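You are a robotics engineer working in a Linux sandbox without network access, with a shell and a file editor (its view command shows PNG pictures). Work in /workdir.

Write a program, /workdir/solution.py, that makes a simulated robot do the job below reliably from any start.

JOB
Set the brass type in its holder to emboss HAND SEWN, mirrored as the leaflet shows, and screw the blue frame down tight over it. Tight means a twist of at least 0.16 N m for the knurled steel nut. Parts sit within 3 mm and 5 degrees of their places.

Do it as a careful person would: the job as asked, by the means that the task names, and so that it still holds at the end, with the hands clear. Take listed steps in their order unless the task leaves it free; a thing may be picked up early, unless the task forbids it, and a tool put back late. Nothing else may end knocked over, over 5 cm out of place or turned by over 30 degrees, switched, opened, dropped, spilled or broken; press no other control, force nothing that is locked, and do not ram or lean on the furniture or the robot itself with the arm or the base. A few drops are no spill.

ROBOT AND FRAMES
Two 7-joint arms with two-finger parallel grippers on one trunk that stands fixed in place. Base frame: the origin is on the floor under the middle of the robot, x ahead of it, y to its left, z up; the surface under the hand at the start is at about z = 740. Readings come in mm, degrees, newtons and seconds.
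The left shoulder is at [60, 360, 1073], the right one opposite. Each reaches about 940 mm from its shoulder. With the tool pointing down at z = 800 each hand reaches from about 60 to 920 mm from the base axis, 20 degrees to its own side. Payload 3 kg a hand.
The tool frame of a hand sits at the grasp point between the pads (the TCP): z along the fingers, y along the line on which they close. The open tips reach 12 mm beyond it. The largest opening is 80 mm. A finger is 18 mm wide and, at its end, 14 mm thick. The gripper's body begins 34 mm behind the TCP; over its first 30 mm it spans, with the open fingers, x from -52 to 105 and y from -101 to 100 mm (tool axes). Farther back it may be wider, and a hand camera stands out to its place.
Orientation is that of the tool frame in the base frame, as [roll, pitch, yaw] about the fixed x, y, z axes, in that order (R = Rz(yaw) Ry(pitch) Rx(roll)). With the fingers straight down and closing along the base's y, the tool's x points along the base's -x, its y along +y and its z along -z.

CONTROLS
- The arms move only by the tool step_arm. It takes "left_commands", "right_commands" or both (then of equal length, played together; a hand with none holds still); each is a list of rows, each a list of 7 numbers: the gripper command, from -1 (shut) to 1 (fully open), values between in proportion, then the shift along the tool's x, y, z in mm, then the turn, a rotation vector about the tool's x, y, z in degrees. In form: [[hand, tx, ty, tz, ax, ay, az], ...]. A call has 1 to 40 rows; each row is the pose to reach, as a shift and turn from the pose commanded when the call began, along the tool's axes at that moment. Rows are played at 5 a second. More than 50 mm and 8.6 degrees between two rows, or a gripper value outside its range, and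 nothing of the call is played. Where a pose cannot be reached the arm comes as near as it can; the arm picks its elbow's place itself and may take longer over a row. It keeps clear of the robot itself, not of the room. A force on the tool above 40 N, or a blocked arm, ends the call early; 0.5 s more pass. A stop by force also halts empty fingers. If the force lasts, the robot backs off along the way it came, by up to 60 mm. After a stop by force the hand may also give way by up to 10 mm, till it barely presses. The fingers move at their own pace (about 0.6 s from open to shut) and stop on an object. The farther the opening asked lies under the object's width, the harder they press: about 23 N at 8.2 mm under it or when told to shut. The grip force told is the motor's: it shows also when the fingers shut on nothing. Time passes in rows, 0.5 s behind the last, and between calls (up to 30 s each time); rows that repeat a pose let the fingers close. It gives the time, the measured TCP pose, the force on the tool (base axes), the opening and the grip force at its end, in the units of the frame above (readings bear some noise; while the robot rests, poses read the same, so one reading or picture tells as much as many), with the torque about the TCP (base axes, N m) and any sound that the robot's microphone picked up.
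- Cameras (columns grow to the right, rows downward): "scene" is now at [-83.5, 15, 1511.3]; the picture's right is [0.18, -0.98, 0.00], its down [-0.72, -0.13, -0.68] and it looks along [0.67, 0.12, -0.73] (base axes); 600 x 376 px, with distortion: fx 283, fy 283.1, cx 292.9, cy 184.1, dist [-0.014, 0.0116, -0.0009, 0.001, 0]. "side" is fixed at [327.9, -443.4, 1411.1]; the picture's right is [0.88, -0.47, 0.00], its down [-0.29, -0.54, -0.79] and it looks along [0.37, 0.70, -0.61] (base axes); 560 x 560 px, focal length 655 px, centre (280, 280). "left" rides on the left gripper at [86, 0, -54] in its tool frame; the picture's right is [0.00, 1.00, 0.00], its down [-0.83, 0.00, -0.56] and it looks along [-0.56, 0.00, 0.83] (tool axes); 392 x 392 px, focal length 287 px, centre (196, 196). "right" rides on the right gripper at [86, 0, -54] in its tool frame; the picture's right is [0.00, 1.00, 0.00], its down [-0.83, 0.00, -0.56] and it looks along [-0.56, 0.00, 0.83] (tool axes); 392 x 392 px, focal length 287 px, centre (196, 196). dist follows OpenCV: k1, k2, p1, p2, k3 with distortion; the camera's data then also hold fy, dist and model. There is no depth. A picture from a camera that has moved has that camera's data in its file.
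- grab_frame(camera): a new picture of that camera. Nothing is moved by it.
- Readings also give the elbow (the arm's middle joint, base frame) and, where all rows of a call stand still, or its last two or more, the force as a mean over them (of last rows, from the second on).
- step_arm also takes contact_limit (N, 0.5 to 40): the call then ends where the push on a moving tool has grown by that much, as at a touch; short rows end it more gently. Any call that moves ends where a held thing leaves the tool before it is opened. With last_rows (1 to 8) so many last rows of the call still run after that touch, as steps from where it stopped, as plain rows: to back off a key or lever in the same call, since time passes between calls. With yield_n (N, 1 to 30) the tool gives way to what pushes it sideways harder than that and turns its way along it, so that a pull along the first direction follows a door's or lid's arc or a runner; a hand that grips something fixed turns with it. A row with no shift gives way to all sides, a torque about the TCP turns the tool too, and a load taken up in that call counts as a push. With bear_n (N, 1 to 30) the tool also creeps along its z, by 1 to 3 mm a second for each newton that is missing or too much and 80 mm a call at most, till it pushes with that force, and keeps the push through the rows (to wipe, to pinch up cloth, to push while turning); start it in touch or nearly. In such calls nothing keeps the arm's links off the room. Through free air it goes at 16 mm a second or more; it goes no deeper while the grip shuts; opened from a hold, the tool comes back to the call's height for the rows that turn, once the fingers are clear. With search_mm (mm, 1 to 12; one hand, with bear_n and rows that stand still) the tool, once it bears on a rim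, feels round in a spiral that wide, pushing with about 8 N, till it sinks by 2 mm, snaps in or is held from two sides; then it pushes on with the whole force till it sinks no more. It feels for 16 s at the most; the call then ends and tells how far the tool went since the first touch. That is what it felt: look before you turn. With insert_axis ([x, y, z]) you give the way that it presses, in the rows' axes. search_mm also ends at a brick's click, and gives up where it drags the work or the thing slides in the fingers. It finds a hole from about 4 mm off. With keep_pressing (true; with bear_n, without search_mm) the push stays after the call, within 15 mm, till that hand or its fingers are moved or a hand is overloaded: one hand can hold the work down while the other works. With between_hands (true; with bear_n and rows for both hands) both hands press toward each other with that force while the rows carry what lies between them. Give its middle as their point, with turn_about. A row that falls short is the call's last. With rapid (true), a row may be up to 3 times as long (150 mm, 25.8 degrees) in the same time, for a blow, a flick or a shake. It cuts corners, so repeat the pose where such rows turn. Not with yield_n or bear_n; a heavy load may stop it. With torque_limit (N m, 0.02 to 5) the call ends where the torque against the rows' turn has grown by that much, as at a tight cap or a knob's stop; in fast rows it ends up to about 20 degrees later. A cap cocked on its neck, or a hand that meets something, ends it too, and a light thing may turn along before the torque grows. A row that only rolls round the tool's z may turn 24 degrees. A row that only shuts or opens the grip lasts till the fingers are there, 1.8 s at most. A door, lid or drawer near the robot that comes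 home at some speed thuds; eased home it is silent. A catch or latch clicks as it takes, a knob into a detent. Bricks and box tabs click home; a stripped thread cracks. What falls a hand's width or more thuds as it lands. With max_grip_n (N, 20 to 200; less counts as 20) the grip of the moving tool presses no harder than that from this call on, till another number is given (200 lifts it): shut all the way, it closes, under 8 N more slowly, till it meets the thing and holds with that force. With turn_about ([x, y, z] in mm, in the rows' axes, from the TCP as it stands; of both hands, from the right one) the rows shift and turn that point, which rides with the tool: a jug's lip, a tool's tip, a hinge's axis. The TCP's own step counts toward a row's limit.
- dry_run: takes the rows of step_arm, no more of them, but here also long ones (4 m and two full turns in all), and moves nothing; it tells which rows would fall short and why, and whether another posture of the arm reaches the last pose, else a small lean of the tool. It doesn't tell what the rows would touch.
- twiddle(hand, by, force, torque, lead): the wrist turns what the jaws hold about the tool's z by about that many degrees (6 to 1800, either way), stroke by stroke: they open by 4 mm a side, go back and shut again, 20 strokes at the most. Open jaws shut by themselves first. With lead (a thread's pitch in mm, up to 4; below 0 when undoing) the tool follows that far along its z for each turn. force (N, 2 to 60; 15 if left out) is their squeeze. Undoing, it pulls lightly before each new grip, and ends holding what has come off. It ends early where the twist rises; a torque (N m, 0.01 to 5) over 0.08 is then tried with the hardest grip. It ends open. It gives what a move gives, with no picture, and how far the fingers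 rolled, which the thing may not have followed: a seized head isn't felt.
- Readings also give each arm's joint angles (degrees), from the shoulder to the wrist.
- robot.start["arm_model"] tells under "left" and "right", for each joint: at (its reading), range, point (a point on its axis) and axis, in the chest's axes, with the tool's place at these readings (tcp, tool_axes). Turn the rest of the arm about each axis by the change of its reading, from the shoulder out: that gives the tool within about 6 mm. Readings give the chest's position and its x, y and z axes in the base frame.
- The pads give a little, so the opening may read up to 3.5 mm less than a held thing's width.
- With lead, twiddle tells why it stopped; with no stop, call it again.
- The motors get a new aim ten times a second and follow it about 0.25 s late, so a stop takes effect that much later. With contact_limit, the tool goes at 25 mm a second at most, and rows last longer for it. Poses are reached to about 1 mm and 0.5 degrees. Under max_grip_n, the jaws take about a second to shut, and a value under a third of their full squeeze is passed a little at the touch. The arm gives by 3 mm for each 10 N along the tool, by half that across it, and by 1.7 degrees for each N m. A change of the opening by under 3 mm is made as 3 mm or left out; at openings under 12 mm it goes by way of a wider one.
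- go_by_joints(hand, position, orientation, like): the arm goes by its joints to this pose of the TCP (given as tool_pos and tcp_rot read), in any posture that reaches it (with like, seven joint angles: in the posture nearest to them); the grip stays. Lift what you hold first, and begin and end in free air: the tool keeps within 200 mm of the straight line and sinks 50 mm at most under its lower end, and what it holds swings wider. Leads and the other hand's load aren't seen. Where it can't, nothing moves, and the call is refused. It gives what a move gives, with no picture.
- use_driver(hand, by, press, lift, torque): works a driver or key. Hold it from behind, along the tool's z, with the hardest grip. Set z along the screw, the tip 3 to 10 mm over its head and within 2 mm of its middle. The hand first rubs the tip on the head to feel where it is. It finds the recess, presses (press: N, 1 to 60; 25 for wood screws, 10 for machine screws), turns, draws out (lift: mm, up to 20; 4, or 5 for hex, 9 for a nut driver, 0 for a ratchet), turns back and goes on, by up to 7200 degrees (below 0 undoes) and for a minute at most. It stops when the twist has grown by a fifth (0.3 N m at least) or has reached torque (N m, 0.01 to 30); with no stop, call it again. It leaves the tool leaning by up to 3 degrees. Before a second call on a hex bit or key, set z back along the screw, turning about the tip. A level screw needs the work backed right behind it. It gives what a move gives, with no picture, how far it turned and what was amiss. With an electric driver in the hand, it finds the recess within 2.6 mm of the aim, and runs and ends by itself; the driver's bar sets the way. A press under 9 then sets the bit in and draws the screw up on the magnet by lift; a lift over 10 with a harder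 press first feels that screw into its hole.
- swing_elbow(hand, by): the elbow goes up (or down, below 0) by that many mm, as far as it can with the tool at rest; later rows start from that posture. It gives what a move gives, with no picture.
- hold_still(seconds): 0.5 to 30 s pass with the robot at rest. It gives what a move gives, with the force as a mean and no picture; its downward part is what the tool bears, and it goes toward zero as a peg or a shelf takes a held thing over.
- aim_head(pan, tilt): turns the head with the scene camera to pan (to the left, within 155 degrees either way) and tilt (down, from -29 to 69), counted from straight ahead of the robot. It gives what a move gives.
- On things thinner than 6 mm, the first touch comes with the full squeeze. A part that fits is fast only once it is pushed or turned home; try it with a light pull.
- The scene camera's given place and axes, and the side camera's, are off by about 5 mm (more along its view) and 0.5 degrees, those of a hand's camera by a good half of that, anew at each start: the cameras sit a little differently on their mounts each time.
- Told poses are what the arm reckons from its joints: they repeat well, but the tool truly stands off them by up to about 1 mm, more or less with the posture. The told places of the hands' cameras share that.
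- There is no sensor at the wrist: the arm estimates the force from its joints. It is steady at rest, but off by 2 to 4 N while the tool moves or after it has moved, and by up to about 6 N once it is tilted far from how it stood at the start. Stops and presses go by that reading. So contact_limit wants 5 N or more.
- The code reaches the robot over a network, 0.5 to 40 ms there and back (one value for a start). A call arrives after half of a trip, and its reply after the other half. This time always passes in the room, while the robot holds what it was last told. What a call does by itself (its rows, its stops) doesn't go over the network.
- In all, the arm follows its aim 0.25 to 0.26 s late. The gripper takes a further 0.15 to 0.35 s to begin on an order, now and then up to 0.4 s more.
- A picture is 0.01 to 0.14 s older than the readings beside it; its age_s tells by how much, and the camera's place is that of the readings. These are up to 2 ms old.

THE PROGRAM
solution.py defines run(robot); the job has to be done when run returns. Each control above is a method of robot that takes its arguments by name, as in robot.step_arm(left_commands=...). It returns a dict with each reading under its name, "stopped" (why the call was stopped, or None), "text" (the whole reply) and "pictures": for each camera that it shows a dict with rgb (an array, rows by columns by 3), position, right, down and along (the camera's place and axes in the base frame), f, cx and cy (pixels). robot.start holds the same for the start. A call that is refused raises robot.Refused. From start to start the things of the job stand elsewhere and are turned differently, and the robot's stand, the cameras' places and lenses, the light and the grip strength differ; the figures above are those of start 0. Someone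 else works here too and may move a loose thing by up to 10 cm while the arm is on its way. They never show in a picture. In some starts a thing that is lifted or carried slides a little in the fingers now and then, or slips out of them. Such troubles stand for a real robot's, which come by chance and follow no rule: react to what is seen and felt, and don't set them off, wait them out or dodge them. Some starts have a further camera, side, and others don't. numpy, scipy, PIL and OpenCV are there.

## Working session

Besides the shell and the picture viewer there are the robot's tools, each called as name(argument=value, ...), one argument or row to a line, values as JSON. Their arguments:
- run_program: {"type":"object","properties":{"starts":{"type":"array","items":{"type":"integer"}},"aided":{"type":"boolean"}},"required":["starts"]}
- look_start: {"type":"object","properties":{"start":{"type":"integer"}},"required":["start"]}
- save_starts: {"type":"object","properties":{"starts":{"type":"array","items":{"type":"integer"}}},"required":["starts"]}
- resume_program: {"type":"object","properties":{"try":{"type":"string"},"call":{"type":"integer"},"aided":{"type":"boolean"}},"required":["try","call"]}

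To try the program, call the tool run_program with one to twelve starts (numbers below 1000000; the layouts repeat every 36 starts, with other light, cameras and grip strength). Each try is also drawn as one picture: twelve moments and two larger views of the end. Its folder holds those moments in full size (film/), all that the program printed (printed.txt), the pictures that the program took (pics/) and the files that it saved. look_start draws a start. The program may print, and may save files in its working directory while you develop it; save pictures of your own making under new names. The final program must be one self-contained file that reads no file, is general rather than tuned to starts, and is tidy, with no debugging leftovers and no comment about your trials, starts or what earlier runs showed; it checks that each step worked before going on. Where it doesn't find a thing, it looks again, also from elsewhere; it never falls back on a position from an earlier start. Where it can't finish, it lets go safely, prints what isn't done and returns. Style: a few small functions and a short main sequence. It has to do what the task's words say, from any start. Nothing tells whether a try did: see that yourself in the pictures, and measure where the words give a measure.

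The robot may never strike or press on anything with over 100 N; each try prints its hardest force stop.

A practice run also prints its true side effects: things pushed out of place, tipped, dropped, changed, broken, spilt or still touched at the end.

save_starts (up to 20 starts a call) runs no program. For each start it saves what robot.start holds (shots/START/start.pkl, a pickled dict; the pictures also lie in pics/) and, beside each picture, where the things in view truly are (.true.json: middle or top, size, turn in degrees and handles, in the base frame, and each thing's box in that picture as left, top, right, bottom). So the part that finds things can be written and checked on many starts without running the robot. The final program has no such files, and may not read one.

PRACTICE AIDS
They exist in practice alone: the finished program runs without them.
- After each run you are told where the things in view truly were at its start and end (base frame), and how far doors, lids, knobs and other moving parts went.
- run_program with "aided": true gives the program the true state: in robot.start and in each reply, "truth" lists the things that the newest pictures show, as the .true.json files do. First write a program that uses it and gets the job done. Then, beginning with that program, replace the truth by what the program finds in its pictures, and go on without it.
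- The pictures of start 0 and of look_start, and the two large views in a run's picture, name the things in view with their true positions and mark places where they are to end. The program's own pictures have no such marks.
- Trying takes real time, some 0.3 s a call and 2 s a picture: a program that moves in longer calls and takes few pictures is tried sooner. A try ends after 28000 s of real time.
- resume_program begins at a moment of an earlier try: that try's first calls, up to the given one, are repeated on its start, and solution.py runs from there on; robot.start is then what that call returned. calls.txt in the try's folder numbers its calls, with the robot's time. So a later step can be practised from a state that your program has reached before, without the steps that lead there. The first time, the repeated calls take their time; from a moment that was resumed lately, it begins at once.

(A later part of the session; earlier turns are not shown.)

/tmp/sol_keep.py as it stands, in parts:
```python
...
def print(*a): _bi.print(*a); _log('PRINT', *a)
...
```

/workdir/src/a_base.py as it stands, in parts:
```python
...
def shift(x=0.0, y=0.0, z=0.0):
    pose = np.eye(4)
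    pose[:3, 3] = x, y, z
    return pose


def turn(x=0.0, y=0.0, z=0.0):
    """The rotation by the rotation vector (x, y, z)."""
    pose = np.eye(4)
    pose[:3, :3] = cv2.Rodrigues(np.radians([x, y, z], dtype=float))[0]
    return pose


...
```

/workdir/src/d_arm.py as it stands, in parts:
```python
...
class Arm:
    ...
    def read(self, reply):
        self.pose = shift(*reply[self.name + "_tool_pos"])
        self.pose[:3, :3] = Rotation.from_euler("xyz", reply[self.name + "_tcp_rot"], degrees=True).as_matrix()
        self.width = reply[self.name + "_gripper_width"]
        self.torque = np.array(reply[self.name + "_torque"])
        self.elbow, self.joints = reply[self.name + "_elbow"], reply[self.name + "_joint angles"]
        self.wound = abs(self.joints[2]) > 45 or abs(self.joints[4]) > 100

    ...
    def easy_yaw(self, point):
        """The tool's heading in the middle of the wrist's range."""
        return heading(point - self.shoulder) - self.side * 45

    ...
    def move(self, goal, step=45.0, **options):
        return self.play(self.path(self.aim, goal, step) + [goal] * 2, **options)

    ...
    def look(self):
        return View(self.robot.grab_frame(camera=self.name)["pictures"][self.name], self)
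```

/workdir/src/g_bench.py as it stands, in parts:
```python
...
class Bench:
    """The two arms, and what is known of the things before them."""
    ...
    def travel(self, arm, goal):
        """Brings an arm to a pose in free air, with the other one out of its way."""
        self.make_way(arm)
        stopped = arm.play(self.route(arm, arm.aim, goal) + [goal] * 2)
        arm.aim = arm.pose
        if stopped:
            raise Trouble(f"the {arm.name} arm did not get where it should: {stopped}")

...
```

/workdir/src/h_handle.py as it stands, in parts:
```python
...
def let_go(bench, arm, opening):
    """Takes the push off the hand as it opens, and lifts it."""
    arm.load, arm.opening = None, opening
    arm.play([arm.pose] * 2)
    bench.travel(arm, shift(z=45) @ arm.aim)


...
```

run_program(
  starts=[400,401,402,403,404,405,406,407,408,409,410,411],
)

```text
start 400: the program ran to its end; ended at 1115 s after 651 calls; force stops 0; side effects: none; picture: runs/058_start400/film.png
truly, at the start (base frame, mm): type holder middle [763.0, 152.0, 758.0], turned -84.0 degrees; diamond type block middle [552.0, 283.0, 756.0], turned 101.0 degrees; letter n type block middle [561.0, 534.0, 756.0], turned -179.0 degrees; letter w type block middle [478.0, 359.0, 756.0], turned 118.0 degrees; letter e type block middle [510.0, -40.0, 756.0], turned -24.0 degrees; letter s type block middle [644.0, 511.0, 748.0], turned -164.0 degrees; blank space block middle [685.0, 361.0, 761.0], turned -20.0 degrees; letter d type block middle [823.0, -29.0, 749.0], turned -178.0 degrees; letter n type block middle [546.0, 396.0, 756.0], turned -78.0 degrees; letter a type block middle [513.0, 175.0, 756.0], turned 64.0 degrees; letter h type block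 middle [792.0, 429.0, 764.0], turned 167.0 degrees; diamond type block middle [504.0, 125.0, 756.0], turned 34.0 degrees; blue clamp frame middle [618.0, 145.0, 756.0], turned -86.0 degrees; knurled steel nut middle [501.0, -147.0, 745.0], turned -29.0 degrees; knurled steel nut middle [520.0, -220.0, 745.0], turned -95.0 degrees; letter m type block middle [645.0, -105.0, 764.0], turned -90.0 degrees
truly, at the end (base frame, mm): type holder middle [763.0, 151.0, 758.0], turned -84.0 degrees; diamond type block middle [725.0, 62.0, 768.0], turned 96.0 degrees; letter n type block middle [719.0, 114.0, 768.0], turned -84.0 degrees; letter w type block middle [710.0, 195.0, 768.0], turned -84.0 degrees; letter e type block middle [713.0, 175.0, 768.0], turned -84.0 degrees; letter s type block middle [714.0, 160.0, 768.0], turned -84.0 degrees; blank space block middle [716.0, 146.0, 765.0], turned -84.0 degrees; letter d type block middle [717.0, 131.0, 768.0], turned -84.0 degrees; letter n type block middle [709.0, 216.0, 768.0], turned -84.0 degrees; letter a type block middle [721.0, 96.0, 768.0], turned -84.0 degrees; letter h type block middle [723.0, 78.0, 768.0], turned 96.0 degrees; diamond type block middle [707.0, 231.0, 768.0], turned 96.0 degrees; blue clamp frame middle [716.0, 146.0, 765.0], turned -84.0 degrees; knurled steel nut middle [702.0, 274.0, 773.0], turned 88.0 degrees; knurled steel nut middle [729.0, 19.0, 773.0], turned 5.0 degrees; bare handle rod middle [665.0, -570.0, 860.0], turned -90.0 degrees
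Setting right: the N slipped out of the fingers

start 401: the program ran to its end; ended at 1126 s after 664 calls; force stops 0; side effects: none; picture: runs/058_start401/film.png
truly, at the start (base frame, mm): type holder middle [653.0, 100.0, 758.0], turned -90.0 degrees; diamond type block middle [653.0, 505.0, 756.0], turned -105.0 degrees; letter n type block middle [757.0, 276.0, 756.0], turned -132.0 degrees; letter w type block middle [422.0, 314.0, 756.0], turned -169.0 degrees; letter e type block middle [350.0, -141.0, 756.0], turned -100.0 degrees; letter s type block middle [673.0, 391.0, 764.0], turned -177.0 degrees; blank space block middle [805.0, 335.0, 753.0], turned -113.0 degrees; letter d type block middle [646.0, -225.0, 764.0], turned 93.0 degrees; letter n type block middle [484.0, 405.0, 748.0], turned 144.0 degrees; letter a type block middle [742.0, -164.0, 756.0], turned -165.0 degrees; letter h type block middle [444.0, -32.0, 756.0], turned 111.0 degrees; diamond type block middle [481.0, -116.0, 747.0], turned -44.0 degrees; blue clamp frame middle [515.0, 100.0, 756.0], turned -90.0 degrees; knurled steel nut middle [646.0, -155.0, 753.0], turned -161.0 degrees; knurled steel nut middle [758.0, -22.0, 745.0], turned -33.0 degrees; letter t type block middle [597.0, -165.0, 764.0], turned -90.0 degrees
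truly, at the end (base frame, mm): type holder middle [651.0, 100.0, 758.0], turned -90.0 degrees; diamond type block middle [603.0, 186.0, 768.0], turned -90.0 degrees; letter n type block middle [604.0, 170.0, 768.0], turned -90.0 degrees; letter w type block middle [603.0, 150.0, 768.0], turned -90.0 degrees; letter e type block middle [604.0, 129.0, 768.0], turned -90.0 degrees; letter s type block middle [603.0, 114.0, 768.0], turned -90.0 degrees; blank space block middle [603.0, 100.0, 765.0], turned -90.0 degrees; letter d type block middle [603.0, 85.0, 768.0], turned -90.0 degrees; letter n type block middle [603.0, 68.0, 768.0], turned -90.0 degrees; letter a type block middle [603.0, 50.0, 768.0], turned -90.0 degrees; letter h type block middle [603.0, 32.0, 768.0], turned 90.0 degrees; diamond type block middle [604.0, 15.0, 768.0], turned 91.0 degrees; blue clamp frame middle [604.0, 100.0, 765.0], turned -90.0 degrees; knurled steel nut middle [603.0, 229.0, 773.0], turned -47.0 degrees; knurled steel nut middle [604.0, -28.0, 773.0], turned -58.0 degrees; bare handle rod middle [565.0, -620.0, 860.0], turned -90.0 degrees
Setting right: the N is no longer where it was

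start 402: the program ran to its end; ended at 886 s after 526 calls; force stops 0; side effects: none; picture: runs/058_start402/film.png
truly, at the start (base frame, mm): type holder middle [667.0, 260.0, 758.0], turned -93.0 degrees; diamond type block middle [454.0, 642.0, 756.0], turned -63.0 degrees; letter n type block middle [586.0, 577.0, 764.0], turned 35.0 degrees; letter w type block middle [817.0, 453.0, 756.0], turned -111.0 degrees; letter e type block middle [471.0, 59.0, 756.0], turned 20.0 degrees; letter s type block middle [381.0, 435.0, 756.0], turned -61.0 degrees; blank space block middle [406.0, 387.0, 753.0], turned 35.0 degrees; letter d type block middle [676.0, 108.0, 752.0], turned -26.0 degrees; letter n type block middle [738.0, 480.0, 756.0], turned -86.0 degrees; letter a type block middle [454.0, -127.0, 756.0], turned -19.0 degrees; letter h type block middle [403.0, 258.0, 756.0], turned 161.0 degrees; diamond type block middle [453.0, -59.0, 756.0], turned 156.0 degrees; blue clamp frame middle [517.0, 255.0, 756.0], turned -85.0 degrees; knurled steel nut middle [733.0, -52.0, 745.0], turned -40.0 degrees; knurled steel nut middle [742.0, 50.0, 745.0], turned -107.0 degrees; letter m type block middle [545.0, -5.0, 764.0], turned -90.0 degrees
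truly, at the end (base frame, mm): type holder middle [665.0, 259.0, 758.0], turned -93.0 degrees; diamond type block middle [614.0, 177.0, 768.0], turned -93.0 degrees; letter n type block middle [616.0, 229.0, 768.0], turned -93.0 degrees; letter w type block middle [620.0, 311.0, 768.0], turned -93.0 degrees; letter e type block middle [619.0, 291.0, 768.0], turned -93.0 degrees; letter s type block middle [618.0, 275.0, 768.0], turned -93.0 degrees; blank space block middle [618.0, 261.0, 765.0], turned -93.0 degrees; letter d type block middle [617.0, 246.0, 768.0], turned -93.0 degrees; letter n type block middle [622.0, 331.0, 768.0], turned -93.0 degrees; letter a type block middle [616.0, 211.0, 768.0], turned -93.0 degrees; letter h type block middle [614.0, 193.0, 768.0], turned 87.0 degrees; diamond type block middle [622.0, 347.0, 768.0], turned 87.0 degrees; blue clamp frame middle [618.0, 261.0, 765.0], turned -93.0 degrees; knurled steel nut middle [612.0, 133.0, 773.0], turned 100.0 degrees; knurled steel nut middle [624.0, 390.0, 773.0], turned -72.0 degrees; bare handle rod middle [565.0, -470.0, 860.0], turned -90.0 degrees

start 403: the program ran to its end; ended at 1096 s after 639 calls; force stops 0; side effects: none; picture: runs/058_start403/film.png
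truly, at the start (base frame, mm): type holder middle [726.0, 151.0, 758.0], turned -96.0 degrees; diamond type block middle [728.0, 345.0, 764.0], turned -143.0 degrees; letter n type block middle [706.0, 552.0, 756.0], turned -51.0 degrees; letter w type block middle [453.0, 165.0, 756.0], turned 101.0 degrees; letter e type block middle [503.0, -227.0, 756.0], turned -21.0 degrees; letter s type block middle [479.0, 451.0, 756.0], turned -54.0 degrees; blank space block middle [389.0, 277.0, 753.0], turned 33.0 degrees; letter d type block middle [655.0, -36.0, 764.0], turned -73.0 degrees; letter n type block middle [437.0, 223.0, 756.0], turned -121.0 degrees; letter a type block middle [451.0, 85.0, 756.0], turned 101.0 degrees; letter h type block middle [728.0, 446.0, 764.0], turned -48.0 degrees; diamond type block middle [475.0, -31.0, 756.0], turned 165.0 degrees; blue clamp frame middle [576.0, 157.0, 756.0], turned -91.0 degrees; knurled steel nut middle [788.0, -58.0, 745.0], turned -146.0 degrees; knurled steel nut middle [456.0, -110.0, 745.0], turned 99.0 degrees; letter t type block middle [655.0, -105.0, 764.0], turned -90.0 degrees
truly, at the end (base frame, mm): type holder middle [725.0, 151.0, 758.0], turned -96.0 degrees; diamond type block middle [687.0, 241.0, 768.0], turned 84.0 degrees; letter n type block middle [674.0, 124.0, 768.0], turned -96.0 degrees; letter w type block middle [683.0, 205.0, 768.0], turned -96.0 degrees; letter e type block middle [681.0, 185.0, 768.0], turned -96.0 degrees; letter s type block middle [679.0, 169.0, 768.0], turned -96.0 degrees; blank space block middle [678.0, 155.0, 765.0], turned 84.0 degrees; letter d type block middle [676.0, 141.0, 768.0], turned -96.0 degrees; letter n type block middle [685.0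, 226.0, 768.0], turned -96.0 degrees; letter a type block middle [673.0, 106.0, 768.0], turned -96.0 degrees; letter h type block middle [671.0, 88.0, 768.0], turned -96.0 degrees; diamond type block middle [669.0, 72.0, 768.0], turned 84.0 degrees; blue clamp frame middle [678.0, 155.0, 765.0], turned -96.0 degrees; knurled steel nut middle [664.0, 28.0, 773.0], turned -176.0 degrees; knurled steel nut middle [691.0, 284.0, 773.0], turned -143.0 degrees; bare handle rod middle [615.0, -570.0, 860.0], turned -90.0 degrees
Setting right: the blank slipped out of the fingers
Setting right: the unread slipped out of the fingers

start 404: the program ran to its end; ended at 936 s after 566 calls; force stops 0; side effects: none; picture: runs/058_start404/film.png
truly, at the start (base frame, mm): type holder middle [689.0, 240.0, 758.0], turned -88.0 degrees; diamond type block middle [741.0, 470.0, 764.0], turned -33.0 degrees; letter n type block middle [467.0, 566.0, 756.0], turned 18.0 degrees; letter w type block middle [805.0, 413.0, 756.0], turned -173.0 degrees; letter e type block middle [794.0, -74.0, 756.0], turned 48.0 degrees; letter s type block middle [740.0, 556.0, 764.0], turned -135.0 degrees; blank space block middle [807.0, 119.0, 753.0], turned -135.0 degrees; letter d type block middle [576.0, -64.0, 764.0], turned -62.0 degrees; letter n type block middle [505.0, 467.0, 756.0], turned 153.0 degrees; letter a type block middle [437.0, 243.0, 756.0], turned -116.0 degrees; letter h type block middle [536.0, 536.0, 756.0], turned 70.0 degrees; diamond type block middle [770.0, 11.0, 756.0], turned 58.0 degrees; blue clamp frame middle [568.0, 238.0, 756.0], turned -90.0 degrees; knurled steel nut middle [520.0, 56.0, 745.0], turned 165.0 degrees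; knurled steel nut middle [418.0, 187.0, 745.0], turned -11.0 degrees; letter b type block middle [595.0, 505.0, 764.0], turned -90.0 degrees
truly, at the end (base frame, mm): type holder middle [689.0, 240.0, 758.0], turned -88.0 degrees; diamond type block middle [638.0, 323.0, 768.0], turned -88.0 degrees; letter n type block middle [643.0, 206.0, 768.0], turned -88.0 degrees; letter w type block middle [639.0, 287.0, 768.0], turned -88.0 degrees; letter e type block middle [640.0, 267.0, 768.0], turned -88.0 degrees; letter s type block middle [641.0, 251.0, 768.0], turned -88.0 degrees; blank space block middle [641.0, 237.0, 765.0], turned 92.0 degrees; letter d type block middle [642.0, 223.0, 768.0], turned -88.0 degrees; letter n type block middle [638.0, 308.0, 768.0], turned 92.0 degrees; letter a type block middle [643.0, 188.0, 768.0], turned -88.0 degrees; letter h type block middle [644.0, 170.0, 768.0], turned 92.0 degrees; diamond type block middle [645.0, 154.0, 768.0], turned 93.0 degrees; blue clamp frame middle [642.0, 239.0, 765.0], turned -87.0 degrees; knurled steel nut middle [636.0, 366.0, 773.0], turned -68.0 degrees; knurled steel nut middle [647.0, 110.0, 773.0], turned 86.0 degrees; bare handle rod middle [615.0, -470.0, 860.0], turned -90.0 degrees

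start 405: the program ran to its end; ended at 1312 s after 753 calls; force stops 0; side effects: none; picture: runs/058_start405/film.png
truly, at the start (base frame, mm): type holder middle [715.0, 261.0, 758.0], turned -89.0 degrees; diamond type block middle [410.0, 458.0, 756.0], turned 153.0 degrees; letter n type block middle [593.0, 546.0, 759.0], turned 113.0 degrees; letter w type block middle [427.0, 328.0, 756.0], turned -134.0 degrees; letter e type block middle [518.0, 6.0, 756.0], turned -162.0 degrees; letter s type block middle [475.0, 596.0, 756.0], turned -123.0 degrees; blank space block middle [480.0, 337.0, 753.0], turned 73.0 degrees; letter d type block middle [656.0, -130.0, 756.0], turned -51.0 degrees; letter n type block middle [500.0, 71.0, 756.0], turned -122.0 degrees; letter a type block middle [554.0, -103.0, 756.0], turned 122.0 degrees; letter h type block middle [604.0, 125.0, 756.0], turned 85.0 degrees; diamond type block middle [748.0, -32.0, 764.0], turned 51.0 degrees; blue clamp frame middle [575.0, 303.0, 756.0], turned -92.0 degrees; knurled steel nut middle [784.0, 63.0, 745.0], turned 16.0 degrees; knurled steel nut middle [760.0, -114.0, 745.0], turned 71.0 degrees; letter m type block middle [597.0, 0.0, 764.0], turned -87.0 degrees
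truly, at the end (base frame, mm): type holder middle [714.0, 261.0, 758.0], turned -89.0 degrees; diamond type block middle [668.0, 176.0, 768.0], turned 91.0 degrees; letter n type block middle [667.0, 228.0, 768.0], turned 91.0 degrees; letter w type block middle [666.0, 309.0, 768.0], turned -89.0 degrees; letter e type block middle [666.0, 289.0, 768.0], turned -89.0 degrees; letter s type block middle [666.0, 273.0, 768.0], turned -89.0 degrees; blank space block middle [667.0, 259.0, 765.0], turned 91.0 degrees; letter d type block middle [667.0, 245.0, 768.0], turned -89.0 degrees; letter n type block middle [666.0, 330.0, 768.0], turned -89.0 degrees; letter a type block middle [667.0, 210.0, 768.0], turned -89.0 degrees; letter h type block middle [668.0, 192.0, 768.0], turned 91.0 degrees; diamond type block middle [666.0, 345.0, 768.0], turned 91.0 degrees; blue clamp frame middle [667.0, 260.0, 765.0], turned -89.0 degrees; knurled steel nut middle [665.0, 388.0, 773.0], turned 71.0 degrees; knurled steel nut middle [669.0, 132.0, 773.0], turned 27.0 degrees; bare handle rod middle [615.0, -470.0, 860.0], turned -90.0 degrees
Setting right: the S slipped out of the fingers
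Setting right: the unread slipped out of the fingers
Setting right: the S slipped out of the fingers
Setting right: the D slipped out of the fingers
Setting right: the D slipped out of the fingers

start 406: the program ran to its end; ended at 957 s after 573 calls; force stops 0; side effects: none; picture: runs/058_start406/film.png
truly, at the start (base frame, mm): type holder middle [649.0, 195.0, 758.0], turned -91.0 degrees; diamond type block middle [397.0, 166.0, 756.0], turned -179.0 degrees; letter n type block middle [752.0, 120.0, 756.0], turned 15.0 degrees; letter w type block middle [614.0, 396.0, 764.0], turned 102.0 degrees; letter e type block middle [557.0, -187.0, 756.0], turned -117.0 degrees; letter s type block middle [423.0, 521.0, 756.0], turned 43.0 degrees; blank space block middle [635.0, 493.0, 761.0], turned 70.0 degrees; letter d type block middle [513.0, -124.0, 764.0], turned -1.0 degrees; letter n type block middle [399.0, 448.0, 756.0], turned -165.0 degrees; letter a type block middle [622.0, -99.0, 764.0], turned -91.0 degrees; letter h type block middle [365.0, 313.0, 756.0], turned -165.0 degrees; diamond type block middle [739.0, -102.0, 756.0], turned -147.0 degrees; blue clamp frame middle [503.0, 242.0, 756.0], turned -87.0 degrees; knurled steel nut middle [680.0, -88.0, 753.0], turned -172.0 degrees; knurled steel nut middle [727.0, -15.0, 745.0], turned -138.0 degrees; letter b type block middle [601.0, 458.0, 764.0], turned -90.0 degrees
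truly, at the end (base frame, mm): type holder middle [648.0, 194.0, 758.0], turned -91.0 degrees; diamond type block middle [602.0, 281.0, 768.0], turned 89.0 degrees; letter n type block middle [601.0, 265.0, 768.0], turned -91.0 degrees; letter w type block middle [601.0, 245.0, 768.0], turned -91.0 degrees; letter e type block middle [601.0, 224.0, 768.0], turned -91.0 degrees; letter s type block middle [601.0, 209.0, 768.0], turned -91.0 degrees; blank space block middle [600.0, 195.0, 765.0], turned 89.0 degrees; letter d type block middle [600.0, 180.0, 768.0], turned -91.0 degrees; letter n type block middle [600.0, 163.0, 768.0], turned 89.0 degrees; letter a type block middle [599.0, 145.0, 768.0], turned -91.0 degrees; letter h type block middle [599.0, 127.0, 768.0], turned 89.0 degrees; diamond type block middle [599.0, 110.0, 768.0], turned 90.0 degrees; blue clamp frame middle [600.0, 195.0, 765.0], turned -91.0 degrees; knurled steel nut middle [598.0, 67.0, 773.0], turned -81.0 degrees; knurled steel nut middle [602.0, 324.0, 773.0], turned -60.0 degrees; bare handle rod middle [565.0, -520.0, 860.0], turned -90.0 degrees

start 407: the program ran to its end; ended at 1016 s after 605 calls; force stops 0; side effects: none; picture: runs/058_start407/film.png
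truly, at the start (base frame, mm): type holder middle [777.0, 241.0, 758.0], turned -93.0 degrees; diamond type block middle [585.0, 649.0, 756.0], turned 93.0 degrees; letter n type block middle [563.0, 238.0, 756.0], turned 174.0 degrees; letter w type block middle [553.0, 607.0, 756.0], turned -162.0 degrees; letter e type block middle [759.0, -62.0, 764.0], turned -126.0 degrees; letter s type block middle [578.0, 429.0, 756.0], turned 141.0 degrees; blank space block middle [772.0, 578.0, 761.0], turned 118.0 degrees; letter d type block middle [469.0, 152.0, 756.0], turned 169.0 degrees; letter n type block middle [887.0, 533.0, 756.0], turned -79.0 degrees; letter a type block middle [826.0, -40.0, 756.0], turned -177.0 degrees; letter h type block middle [920.0, 419.0, 756.0], turned 177.0 degrees; diamond type block middle [554.0, 140.0, 756.0], turned -11.0 degrees; blue clamp frame middle [617.0, 247.0, 756.0], turned -89.0 degrees; knurled steel nut middle [596.0, -125.0, 745.0], turned -27.0 degrees; knurled steel nut middle [703.0, -86.0, 753.0], turned -40.0 degrees; letter m type block middle [639.0, -10.0, 764.0], turned -89.0 degrees
truly, at the end (base frame, mm): type holder middle [776.0, 241.0, 758.0], turned -93.0 degrees; diamond type block middle [724.0, 158.0, 768.0], turned 87.0 degrees; letter n type block middle [732.0, 313.0, 768.0], turned 87.0 degrees; letter w type block middle [731.0, 292.0, 768.0], turned -93.0 degrees; letter e type block middle [730.0, 272.0, 768.0], turned -93.0 degrees; letter s type block middle [729.0, 256.0, 768.0], turned -93.0 degrees; blank space block middle [729.0, 242.0, 765.0], turned 87.0 degrees; letter d type block middle [728.0, 228.0, 768.0], turned -93.0 degrees; letter n type block middle [727.0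, 211.0, 768.0], turned 87.0 degrees; letter a type block middle [726.0, 193.0, 768.0], turned -93.0 degrees; letter h type block middle [725.0, 175.0, 768.0], turned -93.0 degrees; diamond type block middle [733.0, 328.0, 768.0], turned -93.0 degrees; blue clamp frame middle [729.0, 242.0, 765.0], turned -93.0 degrees; knurled steel nut middle [722.0, 115.0, 773.0], turned 91.0 degrees; knurled steel nut middle [735.0, 371.0, 773.0], turned 78.0 degrees; bare handle rod middle [665.0, -470.0, 860.0], turned -90.0 degrees

start 408: the program ran to its end; ended at 1140 s after 675 calls; force stops 0; side effects: none; picture: runs/058_start408/film.png
truly, at the start (base frame, mm): type holder middle [631.0, 133.0, 758.0], turned -90.0 degrees; diamond type block middle [774.0, 209.0, 756.0], turned 93.0 degrees; letter n type block middle [756.0, 339.0, 756.0], turned -82.0 degrees; letter w type block middle [534.0, 539.0, 756.0], turned 158.0 degrees; letter e type block middle [470.0, -123.0, 756.0], turned 5.0 degrees; letter s type block middle [350.0, 225.0, 756.0], turned -143.0 degrees; blank space block middle [463.0, 279.0, 753.0], turned 162.0 degrees; letter d type block middle [564.0, -170.0, 764.0], turned 162.0 degrees; letter n type block middle [660.0, 455.0, 764.0], turned 94.0 degrees; letter a type block middle [782.0, -72.0, 756.0], turned 116.0 degrees; letter h type block middle [636.0, 523.0, 756.0], turned 4.0 degrees; diamond type block middle [448.0, 8.0, 756.0], turned -32.0 degrees; blue clamp frame middle [515.0, 137.0, 756.0], turned -90.0 degrees; knurled steel nut middle [719.0, -98.0, 745.0], turned 74.0 degrees; knurled steel nut middle [594.0, -246.0, 745.0], turned 81.0 degrees; letter m type block middle [545.0, -105.0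, 764.0], turned -90.0 degrees
truly, at the end (base frame, mm): type holder middle [630.0, 134.0, 758.0], turned -90.0 degrees; diamond type block middle [583.0, 49.0, 768.0], turned -89.0 degrees; letter n type block middle [583.0, 101.0, 768.0], turned 90.0 degrees; letter w type block middle [582.0, 183.0, 768.0], turned -90.0 degrees; letter e type block middle [582.0, 163.0, 768.0], turned -90.0 degrees; letter s type block middle [582.0, 147.0, 768.0], turned -90.0 degrees; blank space block middle [582.0, 133.0, 765.0], turned 90.0 degrees; letter d type block middle [583.0, 118.0, 768.0], turned -90.0 degrees; letter n type block middle [582.0, 204.0, 768.0], turned 90.0 degrees; letter a type block middle [583.0, 83.0, 768.0], turned -90.0 degrees; letter h type block middle [583.0, 65.0, 768.0], turned -89.0 degrees; diamond type block middle [582.0, 219.0, 768.0], turned -90.0 degrees; blue clamp frame middle [583.0, 134.0, 765.0], turned -90.0 degrees; knurled steel nut middle [582.0, 262.0, 773.0], turned 130.0 degrees; knurled steel nut middle [583.0, 5.0, 773.0], turned 32.0 degrees; bare handle rod middle [565.0, -570.0, 860.0], turned -90.0 degrees
Setting right: the A is no longer where it was

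start 409: the program ran to its end; ended at 967 s after 574 calls; force stops 0; side effects: none; picture: runs/058_start409/film.png
truly, at the start (base frame, mm): type holder middle [721.0, 199.0, 758.0], turned -97.0 degrees; diamond type block middle [654.0, 622.0, 756.0], turned -164.0 degrees; letter n type block middle [748.0, 400.0, 764.0], turned -93.0 degrees; letter w type block middle [801.0, 591.0, 756.0], turned 60.0 degrees; letter e type block middle [442.0, 102.0, 756.0], turned 71.0 degrees; letter s type block middle [469.0, 371.0, 756.0], turned 0.0 degrees; blank space block middle [507.0, 349.0, 753.0], turned 26.0 degrees; letter d type block middle [826.0, -85.0, 756.0], turned -134.0 degrees; letter n type block middle [836.0, 412.0, 756.0], turned -17.0 degrees; letter a type block middle [741.0, -118.0, 764.0], turned 114.0 degrees; letter h type block middle [658.0, 407.0, 764.0], turned 127.0 degrees; diamond type block middle [549.0, -164.0, 756.0], turned 144.0 degrees; blue clamp frame middle [569.0, 201.0, 756.0], turned -91.0 degrees; knurled steel nut middle [818.0, -30.0, 745.0], turned 16.0 degrees; knurled steel nut middle [736.0, 6.0, 753.0], turned 16.0 degrees; letter t type block middle [655.0, -55.0, 764.0], turned -90.0 degrees
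truly, at the end (base frame, mm): type holder middle [720.0, 199.0, 758.0], turned -97.0 degrees; diamond type block middle [662.0, 121.0, 768.0], turned 82.0 degrees; letter n type block middle [682.0, 275.0, 768.0], turned -97.0 degrees; letter w type block middle [679.0, 254.0, 768.0], turned -97.0 degrees; letter e type block middle [676.0, 234.0, 768.0], turned -97.0 degrees; letter s type block middle [675.0, 219.0, 768.0], turned -97.0 degrees; blank space block middle [672.0, 205.0, 765.0], turned -97.0 degrees; letter d type block middle [671.0, 190.0, 768.0], turned -97.0 degrees; letter n type block middle [669.0, 173.0, 768.0], turned -97.0 degrees; letter a type block middle [666.0, 156.0, 768.0], turned -97.0 degrees; letter h type block middle [664.0, 138.0, 768.0], turned 83.0 degrees; diamond type block middle [684.0, 290.0, 768.0], turned 83.0 degrees; blue clamp frame middle [673.0, 205.0, 765.0], turned -98.0 degrees; knurled steel nut middle [656.0, 78.0, 773.0], turned -119.0 degrees; knurled steel nut middle [689.0, 333.0, 773.0], turned 137.0 degrees; bare handle rod middle [615.0, -520.0, 860.0], turned -90.0 degrees
Setting right: the nut is no longer where it was

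start 410: the program ran to its end; ended at 904 s after 537 calls; force stops 0; side effects: none; picture: runs/058_start410/film.png
truly, at the start (base frame, mm): type holder middle [757.0, 304.0, 758.0], turned -95.0 degrees; diamond type block middle [803.0, 665.0, 756.0], turned 104.0 degrees; letter n type block middle [721.0, 701.0, 756.0], turned -150.0 degrees; letter w type block middle [505.0, 398.0, 756.0], turned -41.0 degrees; letter e type block middle [465.0, 279.0, 756.0], turned -84.0 degrees; letter s type block middle [497.0, 447.0, 756.0], turned -31.0 degrees; blank space block middle [750.0, 519.0, 761.0], turned -24.0 degrees; letter d type block middle [456.0, 104.0, 756.0], turned -172.0 degrees; letter n type block middle [526.0, 346.0, 756.0], turned -141.0 degrees; letter a type block middle [616.0, -86.0, 756.0], turned -168.0 degrees; letter h type block middle [867.0, 653.0, 756.0], turned -142.0 degrees; diamond type block middle [564.0, 34.0, 756.0], turned -126.0 degrees; blue clamp frame middle [624.0, 310.0, 756.0], turned -88.0 degrees; knurled steel nut middle [506.0, 240.0, 745.0], turned 157.0 degrees; knurled steel nut middle [831.0, -81.0, 745.0], turned 115.0 degrees; letter m type block middle [645.0, 45.0, 764.0], turned -90.0 degrees
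truly, at the end (base frame, mm): type holder middle [757.0, 304.0, 758.0], turned -95.0 degrees; diamond type block middle [702.0, 224.0, 768.0], turned 84.0 degrees; letter n type block middle [707.0, 276.0, 768.0], turned 84.0 degrees; letter w type block middle [715.0, 357.0, 768.0], turned -95.0 degrees; letter e type block middle [712.0, 337.0, 768.0], turned -95.0 degrees; letter s type block middle [711.0, 322.0, 768.0], turned -95.0 degrees; blank space block middle [710.0, 308.0, 765.0], turned -95.0 degrees; letter d type block middle [709.0, 293.0, 768.0], turned -95.0 degrees; letter n type block middle [716.0, 378.0, 768.0], turned 85.0 degrees; letter a type block middle [705.0, 258.0, 768.0], turned -96.0 degrees; letter h type block middle [703.0, 240.0, 768.0], turned -96.0 degrees; diamond type block middle [718.0, 393.0, 768.0], turned -95.0 degrees; blue clamp frame middle [710.0, 308.0, 765.0], turned -95.0 degrees; knurled steel nut middle [721.0, 436.0, 773.0], turned -98.0 degrees; knurled steel nut middle [698.0, 181.0, 773.0], turned 68.0 degrees; bare handle rod middle [665.0, -420.0, 860.0], turned -90.0 degrees

start 411: the program ran to its end; ended at 981 s after 584 calls; force stops 0; side effects: none; picture: runs/058_start411/film.png
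truly, at the start (base frame, mm): type holder middle [714.0, 139.0, 758.0], turned -85.0 degrees; diamond type block middle [536.0, 357.0, 756.0], turned -83.0 degrees; letter n type block middle [510.0, 316.0, 756.0], turned -36.0 degrees; letter w type block middle [397.0, 224.0, 756.0], turned -168.0 degrees; letter e type block middle [801.0, -62.0, 756.0], turned -157.0 degrees; letter s type block middle [782.0, 422.0, 756.0], turned -50.0 degrees; blank space block middle [466.0, 159.0, 753.0], turned -8.0 degrees; letter d type block middle [793.0, -139.0, 756.0], turned 41.0 degrees; letter n type block middle [660.0, 506.0, 756.0], turned 100.0 degrees; letter a type block middle [478.0, 10.0, 756.0], turned -67.0 degrees; letter h type block middle [505.0, 446.0, 756.0], turned -179.0 degrees; diamond type block middle [454.0, -133.0, 756.0], turned -129.0 degrees; blue clamp frame middle [565.0, 150.0, 756.0], turned -90.0 degrees; knurled steel nut middle [490.0, 88.0, 745.0], turned -98.0 degrees; knurled steel nut middle [498.0, -87.0, 745.0], turned 160.0 degrees; letter m type block middle [595.0, -105.0, 764.0], turned -90.0 degrees
truly, at the end (base frame, mm): type holder middle [713.0, 139.0, 758.0], turned -85.0 degrees; diamond type block middle [658.0, 220.0, 768.0], turned -85.0 degrees; letter n type block middle [660.0, 204.0, 768.0], turned -85.0 degrees; letter w type block middle [662.0, 184.0, 768.0], turned -85.0 degrees; letter e type block middle [663.0, 164.0, 768.0], turned -85.0 degrees; letter s type block middle [665.0, 148.0, 768.0], turned -85.0 degrees; blank space block middle [666.0, 134.0, 765.0], turned -85.0 degrees; letter d type block middle [667.0, 119.0, 768.0], turned -85.0 degrees; letter n type block middle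 [669.0, 102.0, 768.0], turned 95.0 degrees; letter a type block middle [670.0, 85.0, 768.0], turned -85.0 degrees; letter h type block middle [672.0, 66.0, 768.0], turned 95.0 degrees; diamond type block middle [673.0, 50.0, 768.0], turned -85.0 degrees; blue clamp frame middle [667.0, 134.0, 765.0], turned -85.0 degrees; knurled steel nut middle [655.0, 263.0, 773.0], turned -13.0 degrees; knurled steel nut middle [677.0, 7.0, 773.0], turned -108.0 degrees; bare handle rod middle [615.0, -570.0, 860.0], turned -90.0 degrees
```

```bash
cd /workdir && cmp solution.py runs/058_start400/solution.py && echo same; ls runs/058_start400 runs/058_start400/film; tail -12 runs/058_start400/calls.txt | cut -c1-260; cat exp4.py; python3 - <<'E'
import cv2,glob,numpy as np
ims=[]
for s in range(400,412):
    f=sorted(glob.glob(f'runs/058_start{s}/pics/*_left.png'))[-1]
    im=cv2.resize(cv2.imread(f),(440,440),interpolation=cv2.INTER_CUBIC); cv2.putText(im,str(s),(4,20),0,.7,(0,0,255),2); ims.append(im)
cv2.imwrite('v43.png',np.vstack([np.hstack(ims[i:i+4]) for i in (0,4,8)]))
E
```

```text
same
runs/058_start400:
calls.txt
film
film.png
pics
printed.txt
solution.py

runs/058_start400/film:
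00_0s.png
01_43s.png
02_83s.png
03_137s.png
04_200s.png
05_282s.png
06_358s.png
07_491s.png
08_682s.png
09_890s.png
10_989s.png
11_1115s.png
640 1099.2 s step_arm
641 1100.3 s step_arm
642 1101.2 s step_arm
643 1102.5 s step_arm
644 1104.0 s step_arm
645 1105.3 s step_arm
646 1106.7 s step_arm
647 1108.2 s step_arm
648 1110.1 s step_arm
649 1110.2 s grab_frame
650 1114.3 s step_arm
651 1115.2 s go_by_joints


def _yaw(arm):
    arm.look()
    return min((t for t in _S['truth'] if 'nut' in t['name']), key=lambda t: np.linalg.norm(np.array(t['centre']) - arm.pose[:3, 3]))['yaw']
_rd = run_down
def run_down(bench, place):
    _rd(bench, place)
    arm = bench.left; point = arm.aim[:3, 3].copy(); yaw = arm.yaw(arm.aim) + 90
    twist(arm, point, yaw, 0.5, 1); y0 = _yaw(arm)
    r = arm.robot.twiddle(hand='left', by=60, force=60, torque=0.17, lead=1); arm.read(r); arm.aim = arm.pose; y1 = _yaw(arm)
    _bi.print('twiddle 0.17 turned nut by', int(wrap(y0 - y1)), r['text'][:200].replace('\n', ' '))
    _bi.print('undo', ' '.join('%.2f@%d' % (twist(arm, point, yaw + 3 * k, -4, 1), wrap(y1 - _yaw(arm))) for k in range(10)))
    raise Missing('experiment over')
```

View /workdir/runs/058_start405/film.png

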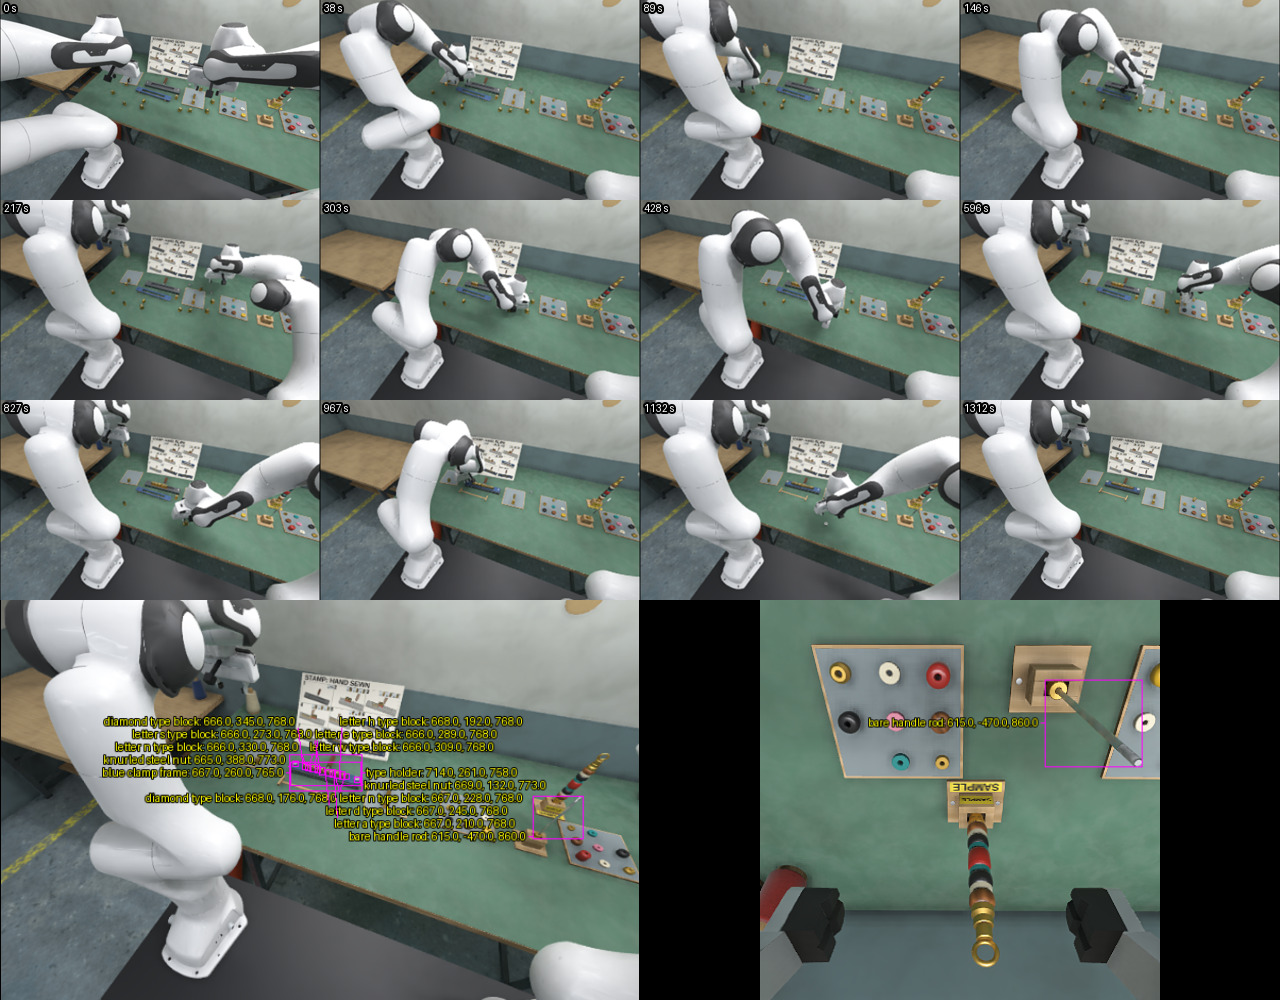

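```bash
cd /workdir && cp solution.py final_solution.py && cat final_solution.py > solution.py && cat >> solution.py <<'E'


def run(robot):
    bench = Bench(robot)
    arm = bench.left
    nuts = {405: [(665.5, 388), (669.5, 132)], 400: [(702.5, 274), (729.5, 19)]}[405 if robot.start["time"] > 1200 else 400]
    middle = np.mean(nuts, 0)
    bench.travel(arm, shift(middle[0] + 20, middle[1], TABLE + 190) @ DOWN)
    arm.look()
    for x, y in nuts:
        point = np.array([x, y, TABLE + DECK + 5 + NUT_GRIP + 0.3])
        tool = shift(*point) @ turn(z=arm.easy_yaw(point) + 40) @ DOWN
        arm.opening = 29
        bench.travel(arm, shift(z=20) @ tool)
        arm.move(tool, 6, contact_limit=10)
        reply = robot.twiddle(hand="left", by=60, force=60, torque=0.17, lead=1)
        arm.read(reply)
        arm.aim = arm.pose
        print([line[:260] for line in reply["text"].split("\n") if "wist" in line or "roll" in line])
        let_go(bench, arm, 32)
E
tail -1 runs/058_start405/calls.txt
```

```text
753 1311.5 s go_by_joints
```

resume_program(
  try="058_start405",
  call=753,
)

```text
start 405: the program ran to its end; ended at 1353 s after 12 calls; force stops 0; side effects: none; picture: runs/059_start405/film.png
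truly, at the start (base frame, mm): type holder middle [715.0, 261.0, 758.0], turned -89.0 degrees; diamond type block middle [410.0, 458.0, 756.0], turned 153.0 degrees; letter n type block middle [593.0, 546.0, 759.0], turned 113.0 degrees; letter w type block middle [427.0, 328.0, 756.0], turned -134.0 degrees; letter e type block middle [518.0, 6.0, 756.0], turned -162.0 degrees; letter s type block middle [475.0, 596.0, 756.0], turned -123.0 degrees; blank space block middle [480.0, 337.0, 753.0], turned 73.0 degrees; letter d type block middle [656.0, -130.0, 756.0], turned -51.0 degrees; letter n type block middle [500.0, 71.0, 756.0], turned -122.0 degrees; letter a type block middle [554.0, -103.0, 756.0], turned 122.0 degrees; letter h type block middle [604.0, 125.0, 756.0], turned 85.0 degrees; diamond type block middle [748.0, -32.0, 764.0], turned 51.0 degrees; blue clamp frame middle [575.0, 303.0, 756.0], turned -92.0 degrees; knurled steel nut middle [784.0, 63.0, 745.0], turned 16.0 degrees; knurled steel nut middle [760.0, -114.0, 745.0], turned 71.0 degrees; letter m type block middle [597.0, 0.0, 764.0], turned -87.0 degrees
truly, at the end (base frame, mm): type holder middle [714.0, 261.0, 758.0], turned -89.0 degrees; diamond type block middle [668.0, 176.0, 768.0], turned 91.0 degrees; letter n type block middle [667.0, 228.0, 768.0], turned 91.0 degrees; letter w type block middle [666.0, 309.0, 768.0], turned -89.0 degrees; letter e type block middle [666.0, 289.0, 768.0], turned -89.0 degrees; letter s type block middle [666.0, 273.0, 768.0], turned -89.0 degrees; blank space block middle [667.0, 259.0, 765.0], turned 91.0 degrees; letter d type block middle [667.0, 245.0, 768.0], turned -89.0 degrees; letter n type block middle [666.0, 330.0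, 768.0], turned -89.0 degrees; letter a type block middle [667.0, 210.0, 768.0], turned -89.0 degrees; letter h type block middle [668.0, 192.0, 768.0], turned 91.0 degrees; diamond type block middle [666.0, 345.0, 768.0], turned 91.0 degrees; blue clamp frame middle [667.0, 260.0, 765.0], turned -89.0 degrees; knurled steel nut middle [665.0, 388.0, 773.0], turned 71.0 degrees; knurled steel nut middle [669.0, 132.0, 773.0], turned 27.0 degrees; letter t type block middle [657.0, 3.0, 764.0], turned -87.0 degrees
['fingers rolled: 0.0', 'stopped: the twist at the wrist rose to the torque asked for']
['fingers rolled: 0.0', 'stopped: the twist at the wrist rose to the torque asked for']
```

resume_program(
  try="058_start400",
  call=651,
)

```text
start 400: the program ran to its end; ended at 1157 s after 12 calls; force stops 0; side effects: none; picture: runs/060_start400/film.png
truly, at the start (base frame, mm): type holder middle [763.0, 152.0, 758.0], turned -84.0 degrees; diamond type block middle [552.0, 283.0, 756.0], turned 101.0 degrees; letter n type block middle [561.0, 534.0, 756.0], turned -179.0 degrees; letter w type block middle [478.0, 359.0, 756.0], turned 118.0 degrees; letter e type block middle [510.0, -40.0, 756.0], turned -24.0 degrees; letter s type block middle [644.0, 511.0, 748.0], turned -164.0 degrees; blank space block middle [685.0, 361.0, 761.0], turned -20.0 degrees; letter d type block middle [823.0, -29.0, 749.0], turned -178.0 degrees; letter n type block middle [546.0, 396.0, 756.0], turned -78.0 degrees; letter a type block middle [513.0, 175.0, 756.0], turned 64.0 degrees; letter h type block middle [792.0, 429.0, 764.0], turned 167.0 degrees; diamond type block middle [504.0, 125.0, 756.0], turned 34.0 degrees; blue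 clamp frame middle [618.0, 145.0, 756.0], turned -86.0 degrees; knurled steel nut middle [501.0, -147.0, 745.0], turned -29.0 degrees; knurled steel nut middle [520.0, -220.0, 745.0], turned -95.0 degrees; letter m type block middle [645.0, -105.0, 764.0], turned -90.0 degrees
truly, at the end (base frame, mm): type holder middle [763.0, 151.0, 758.0], turned -84.0 degrees; diamond type block middle [725.0, 62.0, 768.0], turned 96.0 degrees; letter n type block middle [719.0, 114.0, 768.0], turned -84.0 degrees; letter w type block middle [710.0, 195.0, 768.0], turned -84.0 degrees; letter e type block middle [713.0, 175.0, 768.0], turned -84.0 degrees; letter s type block middle [714.0, 160.0, 768.0], turned -84.0 degrees; blank space block middle [716.0, 146.0, 765.0], turned -84.0 degrees; letter d type block middle [717.0, 131.0, 768.0], turned -84.0 degrees; letter n type block middle [709.0, 216.0, 768.0], turned -84.0 degrees; letter a type block middle [721.0, 96.0, 768.0], turned -84.0 degrees; letter h type block middle [723.0, 78.0, 768.0], turned 96.0 degrees; diamond type block middle [707.0, 231.0, 768.0], turned 96.0 degrees; blue clamp frame middle [716.0, 146.0, 765.0], turned -84.0 degrees; knurled steel nut middle [702.0, 274.0, 773.0], turned 88.0 degrees; knurled steel nut middle [729.0, 19.0, 773.0], turned 5.0 degrees; letter t type block middle [705.0, -105.0, 764.0], turned -90.0 degrees
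['fingers rolled: 2.0', 'stopped: the twist at the wrist rose to the torque asked for']
['fingers rolled: 0.0', 'stopped: the twist at the wrist rose to the torque asked for']
```

```bash
cd /workdir && cp final_solution.py solution.py && cmp solution.py runs/058_start400/solution.py && echo restored; ls runs | tail -3; ls runs/059*/pics runs/060*/pics | tail
```

```text
restored
058_start411
059_start405
060_start400
runs/059_start405/pics:
812_left.json
812_left.png

runs/060_start400/pics:
707_left.json
707_left.png
```

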